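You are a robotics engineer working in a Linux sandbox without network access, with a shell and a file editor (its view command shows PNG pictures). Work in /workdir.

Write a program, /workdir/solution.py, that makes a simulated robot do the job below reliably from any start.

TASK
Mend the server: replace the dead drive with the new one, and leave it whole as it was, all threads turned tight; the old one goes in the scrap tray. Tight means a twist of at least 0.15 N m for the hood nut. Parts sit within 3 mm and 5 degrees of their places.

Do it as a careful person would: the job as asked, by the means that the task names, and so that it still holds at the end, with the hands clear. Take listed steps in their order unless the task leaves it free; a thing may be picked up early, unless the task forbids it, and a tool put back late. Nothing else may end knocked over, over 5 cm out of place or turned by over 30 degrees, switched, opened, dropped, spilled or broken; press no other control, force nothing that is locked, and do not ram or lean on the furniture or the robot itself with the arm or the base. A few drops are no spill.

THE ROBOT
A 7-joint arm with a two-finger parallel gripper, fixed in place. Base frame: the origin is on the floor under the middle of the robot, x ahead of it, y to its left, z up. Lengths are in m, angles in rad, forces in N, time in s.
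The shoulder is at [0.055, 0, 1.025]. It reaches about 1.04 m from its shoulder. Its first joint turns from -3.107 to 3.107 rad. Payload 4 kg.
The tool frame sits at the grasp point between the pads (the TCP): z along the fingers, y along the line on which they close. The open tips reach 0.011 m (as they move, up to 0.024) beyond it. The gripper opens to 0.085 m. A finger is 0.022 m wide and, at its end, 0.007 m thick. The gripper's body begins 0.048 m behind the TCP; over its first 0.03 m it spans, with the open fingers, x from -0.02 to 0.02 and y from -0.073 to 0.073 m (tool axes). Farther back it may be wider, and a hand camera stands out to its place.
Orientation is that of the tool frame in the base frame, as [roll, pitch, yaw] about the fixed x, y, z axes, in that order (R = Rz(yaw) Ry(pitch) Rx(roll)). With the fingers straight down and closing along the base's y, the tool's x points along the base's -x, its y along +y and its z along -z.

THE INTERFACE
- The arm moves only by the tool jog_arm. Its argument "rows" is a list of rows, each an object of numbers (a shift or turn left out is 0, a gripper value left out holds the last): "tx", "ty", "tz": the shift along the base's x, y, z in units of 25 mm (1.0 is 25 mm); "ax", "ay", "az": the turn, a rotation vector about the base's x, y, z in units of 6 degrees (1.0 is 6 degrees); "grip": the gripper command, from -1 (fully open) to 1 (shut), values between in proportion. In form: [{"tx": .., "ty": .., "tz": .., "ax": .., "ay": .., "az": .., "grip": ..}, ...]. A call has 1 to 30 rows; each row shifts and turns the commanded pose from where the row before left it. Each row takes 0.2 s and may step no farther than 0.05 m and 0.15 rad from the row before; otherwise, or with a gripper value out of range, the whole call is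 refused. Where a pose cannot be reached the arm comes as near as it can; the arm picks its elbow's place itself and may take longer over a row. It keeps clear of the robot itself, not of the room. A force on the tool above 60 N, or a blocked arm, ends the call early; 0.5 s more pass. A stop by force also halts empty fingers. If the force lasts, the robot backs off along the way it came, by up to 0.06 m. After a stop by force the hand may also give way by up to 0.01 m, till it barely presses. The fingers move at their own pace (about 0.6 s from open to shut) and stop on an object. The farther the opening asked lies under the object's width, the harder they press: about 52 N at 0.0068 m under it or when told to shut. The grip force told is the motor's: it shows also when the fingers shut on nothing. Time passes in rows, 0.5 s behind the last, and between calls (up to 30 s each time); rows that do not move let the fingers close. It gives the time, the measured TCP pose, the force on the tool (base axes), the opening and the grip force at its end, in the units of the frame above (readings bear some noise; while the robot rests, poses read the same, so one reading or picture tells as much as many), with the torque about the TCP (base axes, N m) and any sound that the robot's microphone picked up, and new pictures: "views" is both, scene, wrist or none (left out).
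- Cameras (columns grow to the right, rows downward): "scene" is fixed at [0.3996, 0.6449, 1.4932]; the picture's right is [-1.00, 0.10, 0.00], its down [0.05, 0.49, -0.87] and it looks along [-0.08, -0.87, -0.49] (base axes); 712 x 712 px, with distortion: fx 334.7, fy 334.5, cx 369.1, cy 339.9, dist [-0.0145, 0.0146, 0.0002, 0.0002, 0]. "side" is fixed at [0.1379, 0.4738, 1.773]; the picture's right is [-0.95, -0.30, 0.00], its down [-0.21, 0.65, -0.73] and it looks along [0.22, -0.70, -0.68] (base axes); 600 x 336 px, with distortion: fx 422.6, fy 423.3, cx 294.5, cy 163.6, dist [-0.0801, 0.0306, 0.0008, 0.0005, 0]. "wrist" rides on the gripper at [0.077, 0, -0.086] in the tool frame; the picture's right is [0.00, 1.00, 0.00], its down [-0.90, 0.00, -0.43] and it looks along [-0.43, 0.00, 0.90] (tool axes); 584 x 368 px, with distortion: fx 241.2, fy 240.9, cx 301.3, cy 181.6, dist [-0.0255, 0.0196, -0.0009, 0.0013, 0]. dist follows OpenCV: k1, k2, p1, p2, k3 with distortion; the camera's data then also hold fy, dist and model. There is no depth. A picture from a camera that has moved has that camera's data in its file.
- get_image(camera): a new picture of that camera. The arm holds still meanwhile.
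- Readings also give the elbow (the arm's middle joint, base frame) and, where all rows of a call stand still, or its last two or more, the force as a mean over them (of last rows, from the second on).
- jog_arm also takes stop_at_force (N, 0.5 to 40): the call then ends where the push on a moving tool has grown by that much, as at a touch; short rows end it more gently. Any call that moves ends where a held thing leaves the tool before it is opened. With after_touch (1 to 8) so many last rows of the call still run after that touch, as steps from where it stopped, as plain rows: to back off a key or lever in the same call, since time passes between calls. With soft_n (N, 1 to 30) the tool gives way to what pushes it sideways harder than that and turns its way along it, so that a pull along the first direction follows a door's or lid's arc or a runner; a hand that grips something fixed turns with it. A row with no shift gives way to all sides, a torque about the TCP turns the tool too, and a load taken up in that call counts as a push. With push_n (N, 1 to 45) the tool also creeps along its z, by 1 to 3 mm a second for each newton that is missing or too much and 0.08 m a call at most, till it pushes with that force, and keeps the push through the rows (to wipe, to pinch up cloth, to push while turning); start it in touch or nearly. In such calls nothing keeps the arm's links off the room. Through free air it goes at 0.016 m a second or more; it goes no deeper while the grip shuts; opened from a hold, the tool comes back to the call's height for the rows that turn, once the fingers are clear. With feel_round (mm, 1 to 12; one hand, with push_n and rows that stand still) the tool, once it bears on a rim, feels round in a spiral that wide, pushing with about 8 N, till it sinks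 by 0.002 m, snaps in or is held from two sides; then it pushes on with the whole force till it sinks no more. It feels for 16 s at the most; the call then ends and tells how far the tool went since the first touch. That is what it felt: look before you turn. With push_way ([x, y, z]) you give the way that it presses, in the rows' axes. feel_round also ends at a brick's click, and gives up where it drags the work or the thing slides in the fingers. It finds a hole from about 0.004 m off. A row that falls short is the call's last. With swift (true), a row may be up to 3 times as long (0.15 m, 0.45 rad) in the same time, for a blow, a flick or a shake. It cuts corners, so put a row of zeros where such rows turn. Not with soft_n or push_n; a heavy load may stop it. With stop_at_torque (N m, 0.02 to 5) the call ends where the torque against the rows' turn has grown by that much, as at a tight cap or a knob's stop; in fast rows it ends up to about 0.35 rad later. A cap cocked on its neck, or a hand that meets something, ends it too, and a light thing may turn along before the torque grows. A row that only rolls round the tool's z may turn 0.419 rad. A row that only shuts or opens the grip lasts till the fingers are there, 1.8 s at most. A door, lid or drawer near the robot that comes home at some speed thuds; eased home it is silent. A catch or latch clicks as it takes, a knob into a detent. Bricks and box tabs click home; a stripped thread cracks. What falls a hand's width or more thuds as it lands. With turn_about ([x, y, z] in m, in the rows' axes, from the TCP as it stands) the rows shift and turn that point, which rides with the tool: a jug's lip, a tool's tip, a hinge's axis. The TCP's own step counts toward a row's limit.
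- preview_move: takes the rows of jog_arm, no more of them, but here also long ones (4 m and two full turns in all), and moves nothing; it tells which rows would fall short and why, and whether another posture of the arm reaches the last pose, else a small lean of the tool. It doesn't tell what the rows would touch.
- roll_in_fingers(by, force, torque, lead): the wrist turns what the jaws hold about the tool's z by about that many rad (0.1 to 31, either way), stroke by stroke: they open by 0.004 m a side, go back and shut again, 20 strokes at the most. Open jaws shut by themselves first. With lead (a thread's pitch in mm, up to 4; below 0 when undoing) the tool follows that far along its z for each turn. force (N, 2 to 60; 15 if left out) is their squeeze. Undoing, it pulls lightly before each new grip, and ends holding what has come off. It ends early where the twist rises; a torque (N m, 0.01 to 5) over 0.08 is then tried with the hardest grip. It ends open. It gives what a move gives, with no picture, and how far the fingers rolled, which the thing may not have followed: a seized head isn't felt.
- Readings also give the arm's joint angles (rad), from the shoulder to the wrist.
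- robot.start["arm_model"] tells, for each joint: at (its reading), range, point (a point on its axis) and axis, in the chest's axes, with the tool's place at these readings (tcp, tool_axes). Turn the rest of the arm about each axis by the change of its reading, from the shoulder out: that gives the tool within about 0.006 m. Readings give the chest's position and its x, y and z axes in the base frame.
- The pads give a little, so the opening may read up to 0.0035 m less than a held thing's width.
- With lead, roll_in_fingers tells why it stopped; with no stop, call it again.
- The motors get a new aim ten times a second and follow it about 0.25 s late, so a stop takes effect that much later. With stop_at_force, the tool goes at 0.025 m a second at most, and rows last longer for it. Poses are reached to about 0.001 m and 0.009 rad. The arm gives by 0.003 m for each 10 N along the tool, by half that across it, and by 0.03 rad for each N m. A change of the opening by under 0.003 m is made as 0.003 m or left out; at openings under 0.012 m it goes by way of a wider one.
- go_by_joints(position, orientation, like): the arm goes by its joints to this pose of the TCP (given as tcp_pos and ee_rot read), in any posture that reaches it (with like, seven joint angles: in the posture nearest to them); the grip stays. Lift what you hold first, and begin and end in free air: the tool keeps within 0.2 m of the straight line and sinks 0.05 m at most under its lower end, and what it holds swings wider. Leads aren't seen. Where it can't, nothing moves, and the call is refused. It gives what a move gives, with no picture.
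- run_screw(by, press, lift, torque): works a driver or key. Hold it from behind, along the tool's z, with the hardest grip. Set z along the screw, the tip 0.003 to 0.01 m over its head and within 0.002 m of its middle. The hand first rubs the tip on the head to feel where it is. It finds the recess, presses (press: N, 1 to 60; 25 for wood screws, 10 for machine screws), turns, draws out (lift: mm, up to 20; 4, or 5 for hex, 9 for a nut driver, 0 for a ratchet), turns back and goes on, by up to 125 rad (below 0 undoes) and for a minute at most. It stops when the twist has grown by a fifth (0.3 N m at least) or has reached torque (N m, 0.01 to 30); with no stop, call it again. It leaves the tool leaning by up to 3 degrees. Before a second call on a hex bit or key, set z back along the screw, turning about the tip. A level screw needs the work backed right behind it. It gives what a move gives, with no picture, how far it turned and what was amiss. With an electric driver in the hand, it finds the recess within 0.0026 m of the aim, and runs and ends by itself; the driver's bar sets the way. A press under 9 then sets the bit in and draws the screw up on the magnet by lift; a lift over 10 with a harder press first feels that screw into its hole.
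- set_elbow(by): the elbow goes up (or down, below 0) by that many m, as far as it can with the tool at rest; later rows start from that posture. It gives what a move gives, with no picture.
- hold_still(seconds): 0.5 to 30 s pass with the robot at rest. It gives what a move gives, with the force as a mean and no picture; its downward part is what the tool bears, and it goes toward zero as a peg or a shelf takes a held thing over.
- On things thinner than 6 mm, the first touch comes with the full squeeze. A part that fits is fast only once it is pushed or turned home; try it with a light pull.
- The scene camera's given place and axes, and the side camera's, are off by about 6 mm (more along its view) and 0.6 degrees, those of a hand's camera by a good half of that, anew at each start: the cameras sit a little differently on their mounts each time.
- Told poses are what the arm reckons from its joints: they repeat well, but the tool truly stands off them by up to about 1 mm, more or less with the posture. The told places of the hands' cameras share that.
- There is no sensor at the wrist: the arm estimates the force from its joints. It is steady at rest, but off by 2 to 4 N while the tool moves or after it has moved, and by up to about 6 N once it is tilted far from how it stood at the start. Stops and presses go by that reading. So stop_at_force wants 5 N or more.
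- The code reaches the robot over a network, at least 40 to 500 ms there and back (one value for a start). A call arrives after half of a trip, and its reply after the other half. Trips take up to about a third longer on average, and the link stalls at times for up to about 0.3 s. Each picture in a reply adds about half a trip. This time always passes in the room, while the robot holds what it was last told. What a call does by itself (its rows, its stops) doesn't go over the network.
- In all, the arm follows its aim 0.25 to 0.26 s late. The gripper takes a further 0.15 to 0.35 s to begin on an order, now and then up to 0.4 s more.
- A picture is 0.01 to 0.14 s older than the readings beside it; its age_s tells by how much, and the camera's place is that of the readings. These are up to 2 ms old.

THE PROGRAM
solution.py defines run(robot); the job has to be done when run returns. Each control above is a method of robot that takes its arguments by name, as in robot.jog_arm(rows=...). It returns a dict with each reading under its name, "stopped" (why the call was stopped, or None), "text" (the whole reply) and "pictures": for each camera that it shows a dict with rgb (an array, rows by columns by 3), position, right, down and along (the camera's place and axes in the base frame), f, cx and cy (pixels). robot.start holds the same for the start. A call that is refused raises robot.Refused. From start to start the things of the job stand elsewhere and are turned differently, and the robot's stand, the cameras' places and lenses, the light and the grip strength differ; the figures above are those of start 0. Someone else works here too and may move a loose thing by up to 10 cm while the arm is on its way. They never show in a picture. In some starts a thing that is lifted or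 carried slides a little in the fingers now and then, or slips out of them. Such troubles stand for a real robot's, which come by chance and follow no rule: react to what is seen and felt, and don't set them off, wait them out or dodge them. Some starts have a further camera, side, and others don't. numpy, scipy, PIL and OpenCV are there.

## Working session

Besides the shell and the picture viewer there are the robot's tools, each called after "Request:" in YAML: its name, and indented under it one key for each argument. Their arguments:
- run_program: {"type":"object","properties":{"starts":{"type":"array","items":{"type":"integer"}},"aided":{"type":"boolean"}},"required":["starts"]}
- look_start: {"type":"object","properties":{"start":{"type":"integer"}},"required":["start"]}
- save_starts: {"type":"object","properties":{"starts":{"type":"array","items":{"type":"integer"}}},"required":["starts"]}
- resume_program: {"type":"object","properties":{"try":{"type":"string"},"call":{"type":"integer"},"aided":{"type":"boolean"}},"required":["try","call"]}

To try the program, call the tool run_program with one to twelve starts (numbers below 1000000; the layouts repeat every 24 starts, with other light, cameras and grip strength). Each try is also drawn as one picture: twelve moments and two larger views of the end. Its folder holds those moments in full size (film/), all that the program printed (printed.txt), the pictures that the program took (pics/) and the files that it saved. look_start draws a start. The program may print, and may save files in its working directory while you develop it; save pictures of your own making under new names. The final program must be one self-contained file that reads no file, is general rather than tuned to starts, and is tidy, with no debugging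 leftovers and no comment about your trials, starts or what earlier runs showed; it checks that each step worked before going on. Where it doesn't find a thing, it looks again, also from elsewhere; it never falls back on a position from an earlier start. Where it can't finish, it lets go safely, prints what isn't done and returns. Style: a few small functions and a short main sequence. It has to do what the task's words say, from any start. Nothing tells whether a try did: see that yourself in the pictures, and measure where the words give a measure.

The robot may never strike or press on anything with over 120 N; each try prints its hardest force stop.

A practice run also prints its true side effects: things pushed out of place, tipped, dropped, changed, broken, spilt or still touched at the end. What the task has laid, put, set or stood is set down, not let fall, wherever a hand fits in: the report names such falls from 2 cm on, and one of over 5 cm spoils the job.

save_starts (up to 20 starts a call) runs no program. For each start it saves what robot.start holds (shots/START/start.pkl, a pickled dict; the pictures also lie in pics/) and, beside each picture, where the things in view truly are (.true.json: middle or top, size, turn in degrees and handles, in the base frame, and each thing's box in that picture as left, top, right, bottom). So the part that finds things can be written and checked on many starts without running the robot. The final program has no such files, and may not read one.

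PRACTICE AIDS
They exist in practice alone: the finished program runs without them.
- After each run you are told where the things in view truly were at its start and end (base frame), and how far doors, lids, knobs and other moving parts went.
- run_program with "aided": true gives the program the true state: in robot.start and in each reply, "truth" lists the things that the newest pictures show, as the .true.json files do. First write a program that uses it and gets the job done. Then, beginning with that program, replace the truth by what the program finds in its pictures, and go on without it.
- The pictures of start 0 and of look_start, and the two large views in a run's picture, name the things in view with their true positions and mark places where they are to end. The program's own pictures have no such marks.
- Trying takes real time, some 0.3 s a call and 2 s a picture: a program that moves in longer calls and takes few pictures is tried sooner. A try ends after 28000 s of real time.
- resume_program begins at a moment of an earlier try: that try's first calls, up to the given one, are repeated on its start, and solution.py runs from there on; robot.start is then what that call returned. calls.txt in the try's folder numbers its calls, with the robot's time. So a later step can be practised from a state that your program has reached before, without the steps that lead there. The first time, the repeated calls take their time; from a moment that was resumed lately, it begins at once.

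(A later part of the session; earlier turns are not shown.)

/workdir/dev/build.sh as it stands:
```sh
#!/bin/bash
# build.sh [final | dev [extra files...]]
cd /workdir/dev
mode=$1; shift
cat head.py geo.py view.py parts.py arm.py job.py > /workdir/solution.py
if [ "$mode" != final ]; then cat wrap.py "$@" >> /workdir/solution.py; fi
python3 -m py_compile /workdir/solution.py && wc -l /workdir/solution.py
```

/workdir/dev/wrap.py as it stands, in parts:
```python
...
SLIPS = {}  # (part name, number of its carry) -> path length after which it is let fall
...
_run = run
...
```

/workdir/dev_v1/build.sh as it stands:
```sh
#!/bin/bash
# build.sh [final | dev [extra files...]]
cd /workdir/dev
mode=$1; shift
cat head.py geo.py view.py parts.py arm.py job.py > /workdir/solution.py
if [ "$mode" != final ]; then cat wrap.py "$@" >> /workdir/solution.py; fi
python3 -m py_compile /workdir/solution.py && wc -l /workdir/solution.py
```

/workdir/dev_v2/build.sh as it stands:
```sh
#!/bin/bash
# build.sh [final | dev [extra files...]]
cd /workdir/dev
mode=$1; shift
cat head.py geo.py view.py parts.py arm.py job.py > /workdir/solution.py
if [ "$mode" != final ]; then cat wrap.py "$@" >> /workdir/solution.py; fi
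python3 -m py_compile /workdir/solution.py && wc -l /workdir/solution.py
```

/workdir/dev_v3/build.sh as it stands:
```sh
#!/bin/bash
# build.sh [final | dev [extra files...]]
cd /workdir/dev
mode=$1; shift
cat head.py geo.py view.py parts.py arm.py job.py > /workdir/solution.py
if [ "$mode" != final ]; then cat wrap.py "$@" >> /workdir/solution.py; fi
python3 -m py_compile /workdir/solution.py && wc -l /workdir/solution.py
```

```bash
cd /workdir && cat > dev/x_inj.py <<'EOF'


def MAIN(robot):
    rng = np.random.default_rng(int(abs(robot.start["tcp_pos"][0]) * 1e4) + SEED)
    SLIPS[("nut", int(rng.integers(1, 5)))] = rng.uniform(0.04, 0.25)
    if rng.random() < 0.5:
        SLIPS[("dead drive", 1)] = rng.uniform(0.04, 0.33)
    else:
        SLIPS[("new drive", 1)] = rng.uniform(0.04, 0.33)
    if rng.random() < 0.4:
        SLIPS[("hood", int(rng.integers(1, 3)))] = rng.uniform(0.06, 0.25)
    _run(robot)


SEED = 1
EOF
dev/build.sh dev x_inj.py
```

```text
1696 /workdir/solution.py
```

Request:
run_program:
  starts: [48,49,50,51,52,53,54,55,56,57,58,59]
  aided: true

```text
start 48: the program ran to its end; ended at 1800 s after 661 calls; force stops 0; side effects: none; picture: runs/024_start48/film.png
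truly, at the start (base frame, m): server case middle [0.441, -0.473, 0.811], turned -144.0 degrees; server hood middle [0.441, -0.473, 0.856], turned -144.0 degrees; new drive middle [0.247, -0.601, 0.801], turned -135.0 degrees; hood nut middle [0.493, -0.435, 0.878], turned -144.0 degrees; hood nut middle [0.389, -0.51, 0.878], turned -144.0 degrees; scrap tray top [0.573, -0.29, 0.744], turned -135.0 degrees; spare drive tray middle [0.247, -0.601, 0.752], turned -135.0 degrees
truly, at the end (base frame, m): server case middle [0.441, -0.472, 0.811], turned -144.0 degrees; server hood middle [0.441, -0.472, 0.856], turned -144.0 degrees; new drive middle [0.431, -0.479, 0.81], turned -144.0 degrees; hood nut middle [0.493, -0.435, 0.878], turned -158.0 degrees; hood nut middle [0.389, -0.51, 0.878], turned 42.0 degrees; dead drive middle [0.568, -0.282, 0.751], turned -50.0 degrees; scrap tray top [0.573, -0.29, 0.744], turned -135.0 degrees; scrap tray middle [0.573, -0.29, 0.757], turned -135.0 degrees; spare drive tray middle [0.247, -0.602, 0.752], turned -135.0 degrees; server leaflet middle [0.556, -0.704, 0.873], turned -120.0 degrees
INJECT ('nut', 2) at 0.135
#140 try_best: the nut slipped out of the fingers
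INJECT ('new drive', 1) at 0.072
#305 seat: the new drive slipped out of the fingers
INJECT ('hood', 2) at 0.098
#472 seat: the hood slipped out of the fingers
The server is mended.

start 49: the program ran to its end; ended at 2221 s after 1364 calls; force stops 0; side effects: array dead was dropped, not set down; picture: runs/024_start49/film.png
truly, at the start (base frame, m): server case middle [0.39, -0.606, 0.811], turned -127.0 degrees; server hood middle [0.39, -0.606, 0.856], turned -127.0 degrees; new drive middle [0.212, -0.707, 0.801], turned -135.0 degrees; hood nut middle [0.429, -0.555, 0.878], turned -127.0 degrees; hood nut middle [0.351, -0.657, 0.878], turned -127.0 degrees; scrap tray top [0.537, -0.396, 0.744], turned -135.0 degrees
truly, at the end (base frame, m): server case middle [0.333, -0.575, 0.811], turned -128.0 degrees; server hood middle [0.332, -0.576, 0.856], turned -127.0 degrees; new drive middle [0.325, -0.585, 0.81], turned -128.0 degrees; hood nut middle [0.386, -0.491, 0.746], turned -16.0 degrees; hood nut middle [0.372, -0.525, 0.878], turned -121.0 degrees; dead drive middle [0.55, -0.351, 0.768], turned -135.0 degrees; scrap tray top [0.538, -0.396, 0.744], turned -135.0 degrees; spare drive tray middle [0.212, -0.707, 0.752], turned -135.0 degrees; server leaflet middle [0.528, -0.792, 0.873], turned -129.0 degrees
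INJECT ('nut', 1) at 0.046
#126 try_best: the nut slipped out of the fingers
INJECT ('dead drive', 1) at 0.288
#265 lay_in: the dead drive slipped out of the fingers
#577 find: the nut is not to be seen
#655 find: the nut is not to be seen
#655 find_nut: no loose nut is to be seen
#720 find: the nut is not to be seen
#795 find: the nut is not to be seen
#795 find_nut: no loose nut is to be seen
#866 find: the nut is not to be seen
#935 find: the nut is not to be seen
#935 find_nut: no loose nut is to be seen
#1009 find: the nut is not to be seen
#1081 find: the nut is not to be seen
#1081 find_nut: no loose nut is to be seen
#1152 find: the nut is not to be seen
#1221 find: the nut is not to be seen
#1221 find_nut: no loose nut is to be seen
#1286 find: the nut is not to be seen
#1361 find: the nut is not to be seen
#1361 find_nut: no loose nut is to be seen
Could not screw the second nut tight: no loose nut is to be seen. Not done: screw the second nut tight, put the server back in its place.

start 50: the program ran to its end; ended at 1797 s after 602 calls; force stops 0; side effects: none; picture: runs/024_start50/film.png
truly, at the start (base frame, m): server case middle [0.459, -0.485, 0.811], turned -136.0 degrees; server hood middle [0.459, -0.485, 0.856], turned -136.0 degrees; new drive middle [0.247, -0.601, 0.801], turned -135.0 degrees; hood nut middle [0.505, -0.44, 0.878], turned -136.0 degrees; hood nut middle [0.414, -0.53, 0.878], turned -136.0 degrees; scrap tray top [0.573, -0.29, 0.744], turned -135.0 degrees; scrap tray middle [0.573, -0.29, 0.757], turned -135.0 degrees
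truly, at the end (base frame, m): server case middle [0.459, -0.485, 0.811], turned -136.0 degrees; server hood middle [0.46, -0.486, 0.856], turned -136.0 degrees; new drive middle [0.451, -0.494, 0.81], turned -136.0 degrees; hood nut middle [0.414, -0.53, 0.878], turned 34.0 degrees; hood nut middle [0.505, -0.441, 0.878], turned 73.0 degrees; dead drive middle [0.565, -0.281, 0.751], turned 133.0 degrees; scrap tray top [0.573, -0.29, 0.744], turned -135.0 degrees; server leaflet middle [0.541, -0.686, 0.873], turned -137.0 degrees; scrap tray middle [0.573, -0.29, 0.757], turned -135.0 degrees; spare drive tray middle [0.245, -0.599, 0.752], turned -138.0 degrees
INJECT ('nut', 1) at 0.218
#96 try_best: the nut slipped out of the fingers
INJECT ('new drive', 1) at 0.045
#303 seat: the new drive slipped out of the fingers
INJECT ('hood', 2) at 0.147
#400 seat: the hood slipped out of the fingers
The server is mended.

start 51: the program ran to its end; ended at 1106 s after 451 calls; force stops 0; side effects: array dead was dropped, not set down; picture: runs/024_start51/film.png
truly, at the start (base frame, m): server case middle [0.476, -0.543, 0.811], turned -123.0 degrees; server hood middle [0.476, -0.543, 0.856], turned -123.0 degrees; new drive middle [0.318, -0.601, 0.801], turned -135.0 degrees; hood nut middle [0.511, -0.49, 0.878], turned -123.0 degrees; hood nut middle [0.44, -0.597, 0.878], turned -123.0 degrees; scrap tray top [0.643, -0.29, 0.744], turned -135.0 degrees; spare drive tray middle [0.318, -0.601, 0.752], turned -135.0 degrees
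truly, at the end (base frame, m): server case middle [0.446, -0.51, 0.811], turned -123.0 degrees; server hood middle [0.344, -0.416, 0.774], turned -124.0 degrees; server drive middle [0.466, -0.48, 0.81], turned -123.0 degrees; server drive middle [0.452, -0.5, 0.81], turned -123.0 degrees; server drive middle [0.426, -0.54, 0.81], turned -123.0 degrees; new drive middle [0.318, -0.601, 0.801], turned -135.0 degrees; hood nut middle [0.435, -0.301, 0.746], turned -38.0 degrees; hood nut middle [0.234, -0.51, 0.746], turned 111.0 degrees; dead drive middle [0.544, -0.564, 0.747], turned 147.0 degrees; scrap tray top [0.643, -0.29, 0.744], turned -135.0 degrees; server leaflet middle [0.704, -0.638, 0.873], turned -121.0 degrees; spare drive tray middle [0.318, -0.601, 0.752], turned -135.0 degrees; scrap tray middle [0.643, -0.29, 0.757], turned -135.0 degrees
INJECT ('nut', 2) at 0.219
#172 try_best: the nut slipped out of the fingers
INJECT ('dead drive', 1) at 0.213
#267 lay_in: the dead drive slipped out of the fingers
#303 take: something is in the way
#339 take: something is in the way
#375 take: something is in the way
#411 take: something is in the way
#447 take: something is in the way
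Could not put the dead drive in the scrap tray: something is in the way. Not done: put the dead drive in the scrap tray, plug the new drive in, put the hood on, screw the first nut tight, screw the second nut tight, put the server back in its place.

start 52: the program ran to its end; ended at 910 s after 367 calls; force stops 0; side effects: array dead was dropped, not set down; picture: runs/024_start52/film.png
truly, at the start (base frame, m): server case middle [0.2, -0.618, 0.811], turned -168.0 degrees; server hood middle [0.2, -0.618, 0.856], turned -168.0 degrees; new drive middle [-0.05, -0.55, 0.801], turned 180.0 degrees; hood nut middle [0.262, -0.605, 0.878], turned -168.0 degrees; hood nut middle [0.137, -0.632, 0.878], turned -168.0 degrees; scrap tray top [0.4, -0.56, 0.744], turned 180.0 degrees
truly, at the end (base frame, m): server case middle [0.2, -0.618, 0.811], turned -169.0 degrees; server hood middle [0.139, -0.394, 0.774], turned -153.0 degrees; server drive middle [0.235, -0.611, 0.81], turned -169.0 degrees; server drive middle [0.212, -0.615, 0.81], turned -169.0 degrees; server drive middle [0.164, -0.625, 0.81], turned -169.0 degrees; new drive middle [-0.05, -0.55, 0.801], turned 180.0 degrees; hood nut middle [0.305, -0.425, 0.746], turned -77.0 degrees; hood nut middle [0.055, -0.59, 0.746], turned 101.0 degrees; dead drive middle [0.155, -0.481, 0.776], turned 117.0 degrees; scrap tray top [0.4, -0.56, 0.744], turned 180.0 degrees; spare drive tray middle [-0.05, -0.55, 0.752], turned 180.0 degrees; server leaflet middle [0.128, -0.829, 0.873], turned -174.0 degrees; scrap tray middle [0.4, -0.56, 0.757], turned 180.0 degrees
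INJECT ('hood', 1) at 0.227
#173 try_best: the hood slipped out of the fingers
#224 unplug: the dead drive slipped out of the fingers
#253 try_best: the hand has no way there
#281 try_best: the hand has no way there
#309 try_best: the hand has no way there
#337 try_best: the hand has no way there
#365 try_best: the hand has no way there
Could not put the dead drive in the scrap tray: the hand has no way there. Not done: put the dead drive in the scrap tray, plug the new drive in, put the hood on, screw the first nut tight, screw the second nut tight, put the server back in its place.

start 53: the program ran to its end; ended at 1815 s after 718 calls; force stops 0; side effects: none; picture: runs/024_start53/film.png
truly, at the start (base frame, m): server case middle [0.405, -0.596, 0.811], turned -124.0 degrees; server hood middle [0.405, -0.596, 0.856], turned -124.0 degrees; new drive middle [0.212, -0.707, 0.801], turned -135.0 degrees; hood nut middle [0.441, -0.543, 0.878], turned -124.0 degrees; hood nut middle [0.37, -0.649, 0.878], turned -124.0 degrees; scrap tray top [0.537, -0.396, 0.744], turned -135.0 degrees
truly, at the end (base frame, m): server case middle [0.405, -0.597, 0.811], turned -124.0 degrees; server hood middle [0.407, -0.597, 0.856], turned -124.0 degrees; new drive middle [0.399, -0.607, 0.81], turned -124.0 degrees; hood nut middle [0.369, -0.649, 0.878], turned -124.0 degrees; hood nut middle [0.442, -0.544, 0.878], turned -152.0 degrees; dead drive middle [0.531, -0.387, 0.751], turned 131.0 degrees; scrap tray top [0.537, -0.396, 0.744], turned -135.0 degrees; server leaflet middle [0.61, -0.728, 0.873], turned -141.0 degrees; scrap tray middle [0.537, -0.396, 0.757], turned -135.0 degrees; spare drive tray middle [0.212, -0.707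, 0.752], turned -135.0 degrees
INJECT ('nut', 1) at 0.069
#126 try_best: the nut slipped out of the fingers
INJECT ('new drive', 1) at 0.267
#336 try_best: the new drive slipped out of the fingers
The server is mended.

start 54: the program ran to its end; ended at 1130 s after 463 calls; force stops 0; side effects: array hood on the floor; array thumb nut1 on the floor; picture: runs/024_start54/film.png
truly, at the start (base frame, m): server case middle [0.328, -0.495, 0.811], turned -135.0 degrees; server hood middle [0.328, -0.495, 0.856], turned -135.0 degrees; new drive middle [0.194, -0.658, 0.801], turned -135.0 degrees; hood nut middle [0.373, -0.45, 0.878], turned -135.0 degrees; hood nut middle [0.283, -0.541, 0.878], turned -135.0 degrees; scrap tray top [0.518, -0.345, 0.744], turned -135.0 degrees; spare drive tray middle [0.194, -0.658, 0.752], turned -135.0 degrees
truly, at the end (base frame, m): server case middle [0.328, -0.495, 0.811], turned -135.0 degrees; server hood middle [0.05, -0.372, 0.034], turned 173.0 degrees; server drive middle [0.353, -0.469, 0.81], turned -135.0 degrees; server drive middle [0.336, -0.487, 0.81], turned -135.0 degrees; server drive middle [0.303, -0.521, 0.81], turned -135.0 degrees; new drive middle [0.194, -0.658, 0.801], turned -135.0 degrees; hood nut middle [0.335, -0.315, 0.746], turned -44.0 degrees; hood nut middle [0.015, -0.4, 0.013], turned -174.0 degrees; dead drive middle [0.319, -0.504, 0.81], turned -135.0 degrees; scrap tray top [0.518, -0.345, 0.744], turned -135.0 degrees; spare drive tray middle [0.194, -0.658, 0.752], turned -135.0 degrees
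INJECT ('hood', 1) at 0.223
#168 try_best: the hood slipped out of the fingers
#234 find: the hood is not to be seen
#297 find: the hood is not to be seen
#356 find: the hood is not to be seen
#415 find: the hood is not to be seen
#461 find: the hood is not to be seen
Could not take the hood off: the hood is not to be seen. Not done: take the hood off, put the dead drive in the scrap tray, plug the new drive in, put the hood on, screw the first nut tight, screw the second nut tight, put the server back in its place.

start 55: the program ran to its end; ended at 1287 s after 538 calls; force stops 0; side effects: array new on the floor; picture: runs/024_start55/film.png
truly, at the start (base frame, m): server case middle [0.406, -0.604, 0.811], turned -124.0 degrees; server hood middle [0.406, -0.604, 0.856], turned -124.0 degrees; new drive middle [0.212, -0.707, 0.801], turned -135.0 degrees; hood nut middle [0.442, -0.551, 0.878], turned -124.0 degrees; hood nut middle [0.37, -0.658, 0.878], turned -124.0 degrees; scrap tray top [0.537, -0.396, 0.744], turned -135.0 degrees; spare drive tray middle [0.212, -0.707, 0.752], turned -135.0 degrees
truly, at the end (base frame, m): server case middle [0.35, -0.562, 0.811], turned -124.0 degrees; server hood middle [0.218, -0.531, 0.774], turned -114.0 degrees; server drive middle [0.37, -0.532, 0.81], turned -124.0 degrees; server drive middle [0.356, -0.552, 0.81], turned -124.0 degrees; server drive middle [0.33, -0.592, 0.81], turned -124.0 degrees; new drive middle [-0.275, -1.179, 0.007], turned -88.0 degrees; hood nut middle [0.331, -0.402, 0.746], turned -77.0 degrees; hood nut middle [0.14, -0.61, 0.746], turned 147.0 degrees; dead drive middle [0.532, -0.388, 0.751], turned 131.0 degrees; scrap tray top [0.537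, -0.396, 0.744], turned -135.0 degrees; spare drive tray middle [0.212, -0.707, 0.752], turned -135.0 degrees; server leaflet middle [0.544, -0.82, 0.873], turned -129.0 degrees
INJECT ('nut', 1) at 0.131
#127 try_best: the nut slipped out of the fingers
INJECT ('hood', 1) at 0.241
#224 try_best: the hood slipped out of the fingers
INJECT ('new drive', 1) at 0.240
#349 try_best: the new drive slipped out of the fingers
#395 find: the new drive is not to be seen
#449 find: the new drive is not to be seen
#469 line_up: the open case is no longer where it was seen
#489 line_up: the open case is no longer where it was seen
#534 find: the new drive is not to be seen
Could not plug the new drive in: the new drive is not to be seen. Not done: plug the new drive in, put the hood on, screw the first nut tight, screw the second nut tight, put the server back in its place.

start 56: the program ran to its end; ended at 1917 s after 766 calls; force stops 0; side effects: none; picture: runs/024_start56/film.png
truly, at the start (base frame, m): server case middle [0.246, -0.562, 0.811], turned 164.0 degrees; server hood middle [0.246, -0.562, 0.856], turned 164.0 degrees; new drive middle [0.0, -0.5, 0.801], turned 180.0 degrees; hood nut middle [0.307, -0.579, 0.878], turned 164.0 degrees; hood nut middle [0.184, -0.545, 0.878], turned 164.0 degrees; scrap tray top [0.45, -0.51, 0.744], turned 180.0 degrees; scrap tray middle [0.45, -0.51, 0.757], turned 180.0 degrees
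truly, at the end (base frame, m): server case middle [0.245, -0.562, 0.811], turned 164.0 degrees; server hood middle [0.245, -0.563, 0.856], turned 164.0 degrees; new drive middle [0.234, -0.559, 0.81], turned -16.0 degrees; hood nut middle [0.307, -0.58, 0.878], turned -16.0 degrees; hood nut middle [0.184, -0.545, 0.878], turned 70.0 degrees; dead drive middle [0.45, -0.501, 0.751], turned -91.0 degrees; scrap tray top [0.45, -0.51, 0.744], turned -180.0 degrees; server leaflet middle [0.226, -0.777, 0.873], turned -176.0 degrees; scrap tray middle [0.45, -0.51, 0.757], turned -180.0 degrees; spare drive tray middle [0.0, -0.5, 0.752], turned 180.0 degrees
INJECT ('nut', 2) at 0.123
#137 try_best: the nut slipped out of the fingers
#191 try_best: the hood slipped out of the fingers
INJECT ('new drive', 1) at 0.109
#316 seat: the new drive slipped out of the fingers
#489 seat: the new drive doesn't go home
#500 park: the place for the new drive is taken
The server is mended.

start 57: the program ran to its end; ended at 2167 s after 1211 calls; force stops 0; side effects: none; picture: runs/024_start57/film.png
truly, at the start (base frame, m): server case middle [0.273, -0.537, 0.811], turned -180.0 degrees; server hood middle [0.273, -0.537, 0.856], turned -180.0 degrees; new drive middle [0.05, -0.45, 0.801], turned 180.0 degrees; hood nut middle [0.337, -0.537, 0.878], turned -180.0 degrees; hood nut middle [0.209, -0.537, 0.878], turned -180.0 degrees; scrap tray top [0.5, -0.46, 0.744], turned 180.0 degrees; spare drive tray middle [0.05, -0.45, 0.752], turned 180.0 degrees; server leaflet middle [0.308, -0.731, 0.873], turned 173.0 degrees
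truly, at the end (base frame, m): server case middle [0.273, -0.537, 0.811], turned -180.0 degrees; server hood middle [0.273, -0.537, 0.856], turned -179.0 degrees; new drive middle [0.261, -0.537, 0.81], turned 0.0 degrees; hood nut middle [0.46, -0.447, 0.069], turned 118.0 degrees; hood nut middle [-0.1, -0.129, 0.052], turned 64.0 degrees; dead drive middle [0.501, -0.452, 0.751], turned -93.0 degrees; scrap tray top [0.5, -0.46, 0.744], turned -180.0 degrees; scrap tray middle [0.5, -0.46, 0.757], turned -180.0 degrees; spare drive tray middle [0.05, -0.45, 0.752], turned -180.0 degrees; server leaflet middle [0.315, -0.781, 0.873], turned -175.0 degrees
#95 try_best: the nut slipped out of the fingers
#158 try_best: the nut slipped out of the fingers
INJECT ('new drive', 1) at 0.207
#323 seat: the new drive slipped out of the fingers
INJECT ('nut', 3) at 0.090
#545 line_up: the nut slipped out of the fingers
#608 find: the nut is not to be seen
#677 find: the nut is not to be seen
#677 find_nut: no loose nut is to be seen
#738 find: the nut is not to be seen
#809 find: the nut is not to be seen
#809 find_nut: no loose nut is to be seen
#871 find: the nut is not to be seen
#939 find: the nut is not to be seen
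#939 find_nut: no loose nut is to be seen
#997 find: the nut is not to be seen
#1062 find: the nut is not to be seen
#1062 find_nut: no loose nut is to be seen
#1129 find: the nut is not to be seen
#1208 find: the nut is not to be seen
#1208 find_nut: no loose nut is to be seen
Could not screw the first nut tight: no loose nut is to be seen. Not done: screw the first nut tight, screw the second nut tight, put the server back in its place.

start 58: the program ran to its end; ended at 1654 s after 594 calls; force stops 0; side effects: none; picture: runs/024_start58/film.png
truly, at the start (base frame, m): server case middle [0.151, -0.58, 0.811], turned 174.0 degrees; server hood middle [0.151, -0.58, 0.856], turned 174.0 degrees; new drive middle [-0.008, -0.504, 0.801], turned -179.0 degrees; hood nut middle [0.215, -0.586, 0.878], turned 174.0 degrees; hood nut middle [0.088, -0.574, 0.878], turned 174.0 degrees; scrap tray top [0.442, -0.51, 0.744], turned -179.0 degrees; scrap tray middle [0.442, -0.51, 0.757], turned -179.0 degrees
truly, at the end (base frame, m): server case middle [0.151, -0.58, 0.811], turned 174.0 degrees; server hood middle [0.151, -0.58, 0.856], turned 174.0 degrees; new drive middle [0.139, -0.579, 0.81], turned 174.0 degrees; hood nut middle [0.215, -0.586, 0.878], turned 29.0 degrees; hood nut middle [0.087, -0.573, 0.878], turned 131.0 degrees; dead drive middle [0.444, -0.498, 0.751], turned -94.0 degrees; scrap tray top [0.442, -0.51, 0.744], turned -179.0 degrees; spare drive tray middle [-0.008, -0.504, 0.752], turned -179.0 degrees; server leaflet middle [0.156, -0.784, 0.873], turned 173.0 degrees; scrap tray middle [0.442, -0.51, 0.757], turned -179.0 degrees
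INJECT ('nut', 1) at 0.122
#95 try_best: the nut slipped out of the fingers
INJECT ('dead drive', 1) at 0.077
#234 lift: the dead drive slipped out of the fingers
#517 line_up: the nut is no longer where it was seen
The server is mended.

start 59: the program ran to its end; ended at 2004 s after 990 calls; force stops 0; side effects: none; picture: runs/024_start59/film.png
truly, at the start (base frame, m): server case middle [0.114, -0.592, 0.811], turned 178.0 degrees; server hood middle [0.114, -0.592, 0.856], turned 178.0 degrees; new drive middle [-0.046, -0.554, 0.801], turned -179.0 degrees; hood nut middle [0.178, -0.594, 0.878], turned 178.0 degrees; hood nut middle [0.05, -0.589, 0.878], turned 178.0 degrees; scrap tray top [0.404, -0.559, 0.744], turned -179.0 degrees; scrap tray middle [0.404, -0.559, 0.757], turned -179.0 degrees
truly, at the end (base frame, m): server case middle [0.114, -0.592, 0.811], turned 178.0 degrees; server hood middle [0.114, -0.592, 0.856], turned 178.0 degrees; new drive middle [0.102, -0.592, 0.81], turned 178.0 degrees; hood nut middle [0.178, -0.594, 0.878], turned -65.0 degrees; hood nut middle [0.024, -0.548, 0.746], turned -68.0 degrees; dead drive middle [0.406, -0.547, 0.751], turned 86.0 degrees; scrap tray top [0.404, -0.559, 0.744], turned -179.0 degrees; spare drive tray middle [-0.046, -0.553, 0.752], turned -179.0 degrees; server leaflet middle [0.138, -0.885, 0.873], turned 170.0 degrees; scrap tray middle [0.404, -0.559, 0.757], turned -179.0 degrees
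INJECT ('nut', 2) at 0.063
#137 try_best: the nut slipped out of the fingers
INJECT ('dead drive', 1) at 0.188
#232 lay_in: the dead drive slipped out of the fingers
#626 find: the nut is not to be seen
#670 take: something is in the way
#726 take: something is in the way
#785 take: something is in the way
#842 take: something is in the way
#903 take: something is in the way
#986 take: something is in the way
Could not screw the second nut tight: something is in the way. Not done: screw the second nut tight, put the server back in its place.
```

```bash
cd /workdir; wc -l dev/{head,geo,view,parts,arm,job,wrap}.py; cat dev/build.sh; python3 dev/lint.py
```

```text
    1 dev/head.py
  122 dev/geo.py
  218 dev/view.py
  196 dev/parts.py
  221 dev/arm.py
  724 dev/job.py
  199 dev/wrap.py
 1681 total
#!/bin/bash
# build.sh [final | dev [extra files...]]
cd /workdir/dev
mode=$1; shift
cat head.py geo.py view.py parts.py arm.py job.py > /workdir/solution.py
if [ "$mode" != final ]; then cat wrap.py "$@" >> /workdir/solution.py; fi
python3 -m py_compile /workdir/solution.py && wc -l /workdir/solution.py
undefined set()
unused set()
attr? set()
long [842, 1125, 1143, 1306, 1342, 1362, 1363] 1485
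```

```bash
cd /workdir; sed -n 1,420p dev/job.py
```

```text
# ---------------------------------------------------------------- finding things

HEADROOM = 0.16  # above the bench, over all that is worked on


class BenchMap:
    """Where the bench top is bare."""

    CELL = 0.005

    def __init__(self, views, server, tint):
        x, y = np.mgrid[-1:1:self.CELL, -1:1:self.CELL]
        self.points, self.bare = np.dstack([x, y, np.full(x.shape, server[2, 3])]), np.zeros(x.shape, bool)
        for view in views:
            bare = ndimage.binary_erosion(ndimage.median_filter(is_bench(view, tint), 3), iterations=3, border_value=1)
            self.bare |= view.sample(view.clear & bare, view.project(self.points)) > 0
        self.mark(server, SERVER_SHAPE)

    def mark(self, pose, shape, bare=False, margin=0.0):
        """Note the bench under a shape as taken, or as bare."""
        half = np.abs(shape[:, :2]).max(axis=0) + margin
        self.bare[(np.abs(apply(np.linalg.inv(pose), self.points)[..., :2]) < half).all(axis=2)] = bare
        self.distance = ndimage.distance_transform_edt(self.bare) - ndimage.distance_transform_edt(~self.bare)

    def room(self, places):
        """How far each place lies from the nearest thing or edge; below zero within one."""
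        cells = (np.moveaxis(places[..., :2], -1, 0) + 1) / self.CELL
        return ndimage.map_coordinates(self.distance, cells, order=1, mode="nearest") * self.CELL

    def spots(self, pose, shape, margin):
        """Poses on the bench, turned like `pose`, where a shape has room; the nearest first."""
        places = self.points[self.bare][::3]
        room = self.room(places[:, None] + apply(level((0, 0, 0), yaw_of(pose)), lattice(shape, (9, 9, 1)))).min(axis=1)
        cost = np.linalg.norm(places[:, :2] - pose[:2, 3], axis=1) + 10 * np.maximum(margin - room, 0)
        return (level(places[i], yaw_of(pose)) for i in np.argsort(cost) if room[i] > margin / 3)


def turned_like(pose, other):
    """The pose of a part that looks alike both ways round, taken the way nearer to `other`."""
    return pose if pose[:3, 0] @ other[:3, 0] > 0 else pose @ frame(turn=(0, 0, np.pi))


class Lookout:
    """The robot at the bench, with what it knows of the things there."""

    def __init__(self, robot):
        self.arm = Arm(robot)
        self.bench = 0.75
        self.tint = self.map = self.server = None
        self.places = {}

    def go(self, target):
        depth = max(self.arm.depth(self.arm.tool), self.arm.depth(target))
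        self.arm.travel(target, self.bench + HEADROOM + depth)

    def look_from(self, tool):
        self.go(self.arm.leaned(tool))
        if not self.arm.part:
            self.arm.open(OPEN)
        return self.arm.look()

    def looks_from(self, tools):
        """Pictures from those of the poses that the arm can get to."""
        for tool in tools:
            with suppress(OutOfReach):
                yield self.look_from(tool)

    def overviews(self, bearings=None):
        """Pictures from high over the bench."""
        for bearing in self.arm.bearing(self.server) + np.array([0, 0.55, -0.55]) if bearings is None else bearings:
            stands = [(bearing, radius, self.bench + z, 0, -0.35, 0) for radius, z in ((0.48, 0.43), (0.58, 0.32))]
            yield from islice(self.looks_from(map(self.arm.unpolar, stands)), 1)

    def above(self, pose):
        """The tool pose that has the camera straight over a thing."""
        return hand((*pose[:2, 3], self.bench + 0.325), self.arm.bearing(pose), 0.35) @ frame(-self.arm.eye)

    def search(self, near):
        """Pictures of where a thing was, then of the whole bench, then of what the server hides from those."""
        yield from self.looks_from([] if near is None else [self.above(near)])
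        yield from self.overviews()
        corners = [self.server @ frame((x, y, 0)) for x, y in ((-0.15, -0.1), (-0.13, 0.07), (0.13, 0.07), (0.15, -0.1))]
        yield from self.looks_from(map(self.above, corners))

    def amid_bench(self, view, pose, radius):
        """Whether the bench shows round a thing, as it doesn't round the pictures on the leaflet."""
        around = np.vstack([circle(share * radius, self.bench)[:, :3] for share in (1, 1.3, 1.6)])
        bare = view.read(is_bench(view, self.tint), around + (*pose[:2, 3], 0))
        return bare.sum() > 0.27 * len(bare) and apart(pose, self.server) < 0.7

    def find(self, part, spot, size, least=0.7, measure=None):
        """Search for a part with `spot`, and prove each sighting from straight above, or with `measure`."""
        def seen(view):
            return sorted((fit for fit in spot(view) if self.amid_bench(view, fit[0], size)), key=lambda fit: -fit[1])

        def from_above(rough):
            return best(fit for fit in seen(self.look_from(self.above(rough))) if apart(fit[0], rough) < 0.6 * size)

        for view in self.search(self.places.get(part.name)):
            for rough in [rough for rough, share in seen(view)[:3] if share > 0.6 * least]:
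                with suppress(OutOfReach):
                    pose, share = (measure or from_above)(rough)
                    if share > least:
                        return pose
        raise Setback(f"the {part.name} is not to be seen")

    def note(self, part, pose):
        """Note where a part is. It keeps the way round that it was last known to have."""
        self.places[part.name] = turned_like(pose, self.places.get(part.name, self.server))
        return self.places[part.name]

    def find_server(self, z_spread=0.0):
        self.places[SERVER.name] = self.server
        hood = self.find(SERVER, lambda view: spot_hoods(view, self.bench + CASE_HEIGHT, z_spread), 0.13)
        self.server = self.note(SERVER, level((*hood[:2, 3], self.bench), yaw_of(hood)))
        self.places[HOOD.name] = shifted(self.server, z=CASE_HEIGHT)

    def find_case(self):
        self.places[CASE.name] = self.server
        self.server = self.note(CASE, self.find(CASE, lambda view: spot_cases(view, self.bench), 0.13, 0.6))

    def find_tray(self):
        return self.note(TRAY, self.find(TRAY, lambda view: spot_trays(view, self.bench), 0.13, 0.75))

    def find_hood(self):
        def hoods(view):
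            return chain(spot_hoods(view, self.bench), spot_hoods(view, self.bench + CASE_HEIGHT))

        return self.note(HOOD, self.find(HOOD, hoods, 0.13))

    def colour(self, drive, view):
        return is_red(view) if drive is DEAD_DRIVE else is_green(view, self.tint)

    def find_drive(self, drive):
        """Find a drive by its colour, and how it stands or lies by three pictures."""
        def patches(view):
            return spot_colour(view, self.colour(drive, view), self.bench + 0.06)

        def measure(rough):
            views = [self.look_from(self.above(rough) @ frame((0, side, 0))) for side in (-0.07, 0, 0.07)]
            around = box(0.09, 0.09, 0, HOOD_TOP) + (*rough[:2, 3], self.bench)
            masks = [view.clear & view.covered(around) & self.colour(drive, view) for view in views]
            pose, overlap = match_masks(views, masks, paint_drive, DRIVE_NECK)
            pose, _ = fit_edges(views, drive_edges, pose, [0.003] * 3 + [0.05] * 3, (4, 3, 2, 2))
            upright = level(apply(pose, DRIVE_NECK) - DRIVE_NECK, yaw_of(pose))
            return upright if tilt_of(pose) < 0.1 else pose, overlap

        return self.note(drive, self.find(drive, patches, 0.1, 0.5, measure))

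    def nut_on_hood(self):
        """A nut that lies loose on the hood of the shut server, if there is one."""
        def loose(pose):
            x, y, _ = np.abs(apply(np.linalg.inv(self.server), pose[:3, 3]))
            return x < 0.08 and y < 0.05 and np.hypot(x - STUDS[1], y) > 0.011

        nuts = spot_nuts(self.look_from(self.above(self.server)), self.bench + HOOD_TOP, loose)
        nut, share = best(fit for fit in nuts if loose(fit[0]))
        return nut if share > 0.7 else None

    def nut_on_bench(self, size):
        """A nut with bare bench `size` away from it, and not under the leaflet that stands behind the server."""
        def nuts(view):
            return spot_nuts(view, self.bench, lambda pose: self.amid_bench(view, pose, size)
                             and (np.linalg.inv(self.server) @ pose)[1, 3] < 0.13)

        return self.find(NUT, nuts, size)

    def find_nut(self):
        """Find a loose nut. One that is still where it was put has kept its way up."""
        nut = self.nut_on_hood()
        for size in (0.022, 0.11):
            with suppress(Setback):
                nut = self.nut_on_bench(size) if nut is None else nut
        if nut is None:
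            raise Setback("no loose nut is to be seen")
        last = self.places.get(NUT.name, nut)
        return nut @ NUT_FLIPPED if apart(nut, last) < 0.03 and nut[:3, 2] @ last[:3, 2] < -0.5 else nut

    def map_bench(self):
        self.map = BenchMap(list(self.overviews()), self.server, self.tint)

    def free_spot(self, near, shape, margin):
        for spot in self.map.spots(near, shape, margin):
            if 0.3 < apart(spot, frame(self.arm.shoulder)) < 0.64:
                return spot
        raise Setback("there is no room on the bench")

    def bearings(self):
        """Where to look first: toward the orange tray in the fixed cameras' pictures, then round the hand."""
        start = self.arm.bearing(self.arm.tool)
        for name, picture in self.arm.robot.start["pictures"].items():
            view = View(picture)
            for patch in blobs(is_orange(view), 100)[:2] if name != "wrist" else []:
                place = frame(view.on_plane([patch.mean(axis=0)], self.bench)[0])
                if apart(place, frame(self.arm.shoulder)) < 1 and abs(self.arm.bearing(place) - start) < 1.8:
                    yield self.arm.bearing(place)
        yield from np.clip(start + np.array([0, -0.6, 0.6, -1.2, 1.2]), -2.8, 2.8)

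    def survey(self):
        for glimpse in self.overviews(self.bearings()):
            hood, _ = best(spot_servers(glimpse))
            for view in [] if hood is None else self.overviews([self.arm.bearing(hood)]):
                hood, _ = best(spot_servers(view))
                if hood is not None:
                    square = level((0, 0, 0), self.arm.bearing(hood) - np.pi / 2)
                    self.server = turned_like(shifted(hood, z=-CASE_HEIGHT), square)
                    self.bench, self.tint = self.server[2, 3], tint_round(view, self.server, (0.15, 0.2, 0.25, 0.3))
                    self.places[HOOD.name] = hood
                    return
        raise Setback("the server is not to be seen")

    def calibrate(self):
        """Find how the hand's camera truly sits, from pictures of the hood all round."""
        self.find_server(z_spread=0.01)
        stands = [(0, 0, 0.13, 0), (-0.01, 0, 0.06, 0), (-0.05, -0.02, 0.06, 1), (0, -0.02, 0.13, 1),
                  (0.05, -0.02, 0.06, 1), (0.01, 0, 0.06, 2), (0, 0, 0.13, 2)]
        views = [self.look_from(self.server @ hand((x, y, HOOD_TOP + z), quarter * np.pi / 2))
                 for x, y, z, quarter in stands]
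        server, share = fit_edges(views, server_edges, self.server, (0.01, 0.01, 0, 0, 0, 0.05),
                                  (16, 12, 8, 5, 3, 2, 2, 2), mount_spread=[0.004] * 3 + [0.008] * 3)
        if share < 0.75:
            raise Setback("the pictures of the hood don't agree")
        self.server, self.arm.mount = server, views[0].mount


# ---------------------------------------------------------------- handling things


def grips_on(part):
    """The ways to hold a part: how far each is from the straight grip, the tool's pose on the part, and the width.

    The finger tips stay short of the faces that they point at, so that the part can lie on either.
    """
    for (heading, width), lean in product(part.holds, np.arange(-20, 22) * np.pi / 21):
        tip, turn = tip_reach(width), frame(turn=(0, 0, heading))
        grip = backed(hand((0, 0, part.necks[int(lean != 0)]), 0, lean), tip - 0.0055)
        ahead = np.sign(grip[:3, 2].round(2))
        tips, shape = apply(grip, box(0.011, 0, tip, tip)), apply(turn.T, part.shape)
        beyond = np.maximum((tips * ahead).max(axis=0) - (shape * ahead).max(axis=0) + 0.0015, 0)
        detour = 0 if lean == 0 and width == part.holds[0][1] else 3 + 2 * abs(lean)
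        yield detour, turn @ shifted(grip, *-beyond * ahead), width


class Handler(Lookout):
    """Takes parts up and puts them down."""

    def awkwardness(self, tool, gap):
        """How ill a pose suits the hand; without bound where it would meet something, or is out of reach."""
        tilt, poses = tilt_of(tool @ DOWN), (tool, backed(tool, 0.06), shifted(tool, z=0.04))
        if tilt > 1.01 or self.arm.spin(tool) > 2.5 or not all(map(self.arm.reaches, poses)):
            return np.inf
        solids = [(shape, self.server) for shape in CASE_SOLIDS + [box(2, 2, -1, 0)]]
        solids += [(shape, self.places[HOOD.name]) for shape in HOOD_SOLIDS]
        cost = 0.1 * tilt + 0.05 * self.arm.spin(tool)
        for points in (apply(tool, piece) for piece in hand_pieces(gap)):
            depth = max(depth_in(shape, pose, points).max() for shape, pose in solids)
            room = self.map.room(points[points[:, 2] < self.bench + HOOD_TOP]).min(initial=1)
            cost += np.inf if depth > 0.001 else 20 * max(depth + 0.015, 0) + 5 * np.clip(0.02 - room, 0, 0.04)
        return cost

    def try_best(self, options, cost, act):
        """Act on the cheapest of the options that the arm can get to. Gives that option."""
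        costs = [cost(option) for option in options]
        for i in [i for i in np.argsort(costs)[:20] if costs[i] < np.inf]:
            with suppress(OutOfReach):
                act(options[i])
                return options[i]
        raise Setback("the hand has no way there")

    def handier(self, place, *poses):
        """Of the two grips across a place on a part, the one that spins the wrist less at these poses of it."""
        grips = [hand(place, heading) for heading in (0, np.pi)]
        return min(grips, key=lambda grip: max(self.arm.spin(pose @ grip) for pose in poses))

    def feel_bench(self):
        """Take the bench's height with the finger tips."""
        self.map_bench()
        spot = self.free_spot(self.server, box(0.04, 0.04, 0, 0), 0.035)
        self.arm.open(0.036)
        tools = [spot @ hand((0, 0, 0.025), heading) for heading in ROUND]
        self.try_best(tools, lambda tool: self.awkwardness(tool, 0.036), lambda tool: self.go(backed(tool, 0.025)))
        heights = []
        while len(heights) < 2 or abs(heights[-1] - heights[-2]) > 0.001:
            if len(heights) > 5 or not self.arm.touch(0.06, pace=0.001 if heights else 0.003):
                raise Setback("the bench was not felt")
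            heights.append(self.arm.tool[2, 3] - tip_reach(self.arm.gap))
            self.arm.move(shifted(self.arm.tool, z=0.008))
        self.bench = self.server[2, 3] = heights[-1]

    def look_again(self, part, pose):
        """A part's pose by a new picture, and how well that shows it. A drive is only seen to be still there."""
        view = self.arm.look()
        if part.shape is DRIVE_SHAPE:
            painted = paint_drive(view, pose)
            return pose, (painted & self.colour(part, view)).sum() / max(painted.sum(), 1)
        edges = part.edges if abs(pose[2, 2]) > 0.9 else nut_outline
        return fit_edges([view], edges, pose, (0.004, 0.004, 0, 0, 0, 0.05), pivot=frame(pose[:3, 3]))

    def line_up(self, part, pose, grip, back):
        """Bring the hand to `back` short of its grip on a part, by what the camera shows. Gives the part's pose."""
        self.go(backed(pose @ grip, back))
        for _ in range(3):
            seen, share = self.look_again(part, pose)
            if share < 0.45:
                raise Setback(f"the {part.name} is no longer where it was seen")
            change, pose = apart(seen, pose), seen
            self.arm.move(backed(pose @ grip, back))
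            if change < 0.0015:
                break
        return pose

    def take(self, part, pose, grip, width):
        """Line up before a part, put the fingers round it and grasp it."""
        self.arm.open(width + PLAY)
        pose = self.line_up(part, pose, grip, 0.06 if part.shape is DRIVE_SHAPE else 0.035)
        self.arm.glide(pose @ grip, 0.003, 8)
        self.arm.grasp(part, pose, width)

    def fetch(self, part, pose):
        """Take a nut or a drive by the straight grip. One that lies or stands awkwardly is first set up elsewhere."""
        for _ in range(5):
            detour, _, _ = self.try_best(list(grips_on(part)),
                                         lambda way: way[0] + self.awkwardness(pose @ way[1], min(way[2] + PLAY, OPEN)),
                                         lambda way: self.take(part, pose, *way[1:]))
            if not detour:
                return
            self.lift(0.04)
            self.park(pose)
            pose = self.find_nut() if part is NUT else self.find_drive(part)
        raise Setback(f"the {part.name} can't be set upright")

    def lift(self, to, force=15):
        """Lift the hand straight up, till it and its load are this high over the bench."""
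        by = self.bench + to + self.arm.depth(self.arm.tool) - self.arm.tool[2, 3]
        self.arm.glide(shifted(self.arm.aim, z=max(by, 0)), 0.004, force)

    def check_load(self):
        """See how the held part lies now: it may have slid along the fingers, or swung between them."""
        arm = self.arm
        if arm.part is not NUT:
            view, spread = arm.look(past_load=False), (0.003, 0.001, 0.003, 0.01, 0.04, 0.01)
            guesses = [arm.tool @ frame((0, 0, slide), (0, swing, 0)) @ arm.load
                       for slide in (0, -0.003, 0.003, 0.006, 0.009) for swing in np.linspace(-0.16, 0.16, 9)]
            pose, share = best(fit_edges([view], arm.part.edges, guess, spread, (5, 3, 2, 2), arm.tool)
                               for guess in guesses)
            if share > 0.8:
                arm.load = np.linalg.inv(arm.tool) @ pose

    def lower(self, pose, over):
        """Lower the held part from `over` a pose till it bears on something. Gives how high it stopped."""
        self.arm.move(self.arm.placing(shifted(pose, z=over)))
        for _ in range(2):
            self.arm.touch(over + 0.012)
            over = self.arm.held[2, 3] - pose[2, 3]
            if over < 0.002:
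                break
        if over < -0.009:
            raise Setback(f"nothing was felt under the {self.arm.part.name}")
        return over

    def seat(self, pose, over, slack):
        """Put the held part home; where it lands on an edge, try a little to each side."""
        self.go(self.arm.placing(shifted(pose, z=over)))
        self.check_load()
        around = [(radius * np.cos(turn), radius * np.sin(turn), 0) for radius in (0.0012, 0.0024) for turn in ROUND[::2]]
        for count, offset in enumerate([(0, 0, 0)] * 2 + around):
            if self.lower(pose @ frame(offset), over) < slack:
                return
            self.arm.move(shifted(self.arm.aim, z=0.006))
            if count % 4 == 0:
                self.check_load()
            over = self.arm.held[2, 3] - pose[2, 3]
        raise Setback(f"the {self.arm.part.name} doesn't go home")

    def let_go(self):
        """Open the fingers and draw them back."""
        if self.arm.part:
            self.places[self.arm.part.name] = self.arm.held
        self.arm.open(self.arm.gap + PLAY)
        self.arm.move(backed(self.arm.aim, 0.04), 0.008)

    def park(self, near):
        """Set the held part down on bare bench near a pose: upright if it can be, else with its top toward the robot."""
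        arm, part = self.arm, self.arm.part
        spot = self.free_spot(near, part.shape, part.room)
        outward = level((0, 0, 0), arm.bearing(spot))[:3, 0]
        stances = [resting(part.shape, quarter * np.pi / 2 * arm.load[1, :3]) for quarter in (0, 1, -1, 2)]
        poses = [spot @ frame(turn=(0, 0, turn)) @ stance for turn in ROUND for stance in stances]

        def cost(pose):
            return 5 * tilt_of(pose) + pose[:3, 2] @ outward + self.awkwardness(arm.placing(pose), arm.width + PLAY)

        try:
            pose = self.try_best(poses if part.holds else [spot], cost if part.holds else tilt_of,
                                 lambda pose: self.go(arm.placing(shifted(pose, z=0.03))))
        finally:
            self.map.mark(spot, part.shape)
        self.check_load()
        if self.lower(pose, 0.02) > 0.008:
            raise Setback(f"the place for the {part.name} is taken")
        self.let_go()

    def free_hand(self):
        """Put down what the hand holds, on a bare spot or else on what is under it, and lift the hand clear."""
        for _ in range(3):
            with suppress(Setback):
                if self.arm.part:
                    self.lift(HEADROOM)
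                    self.park(self.arm.held)
        if self.arm.part or self.arm.pinching:
            self.arm.touch(0.3, pace=0.004)
            self.let_go()
        self.lift(HEADROOM)


# ---------------------------------------------------------------- the job

NUT_GRIP, HANDLE_GRIP, DRIVE_GRIP = 0.0255, HOOD_HEIGHT + 0.0255, 0.093  # the TCP's height over the part's foot
```

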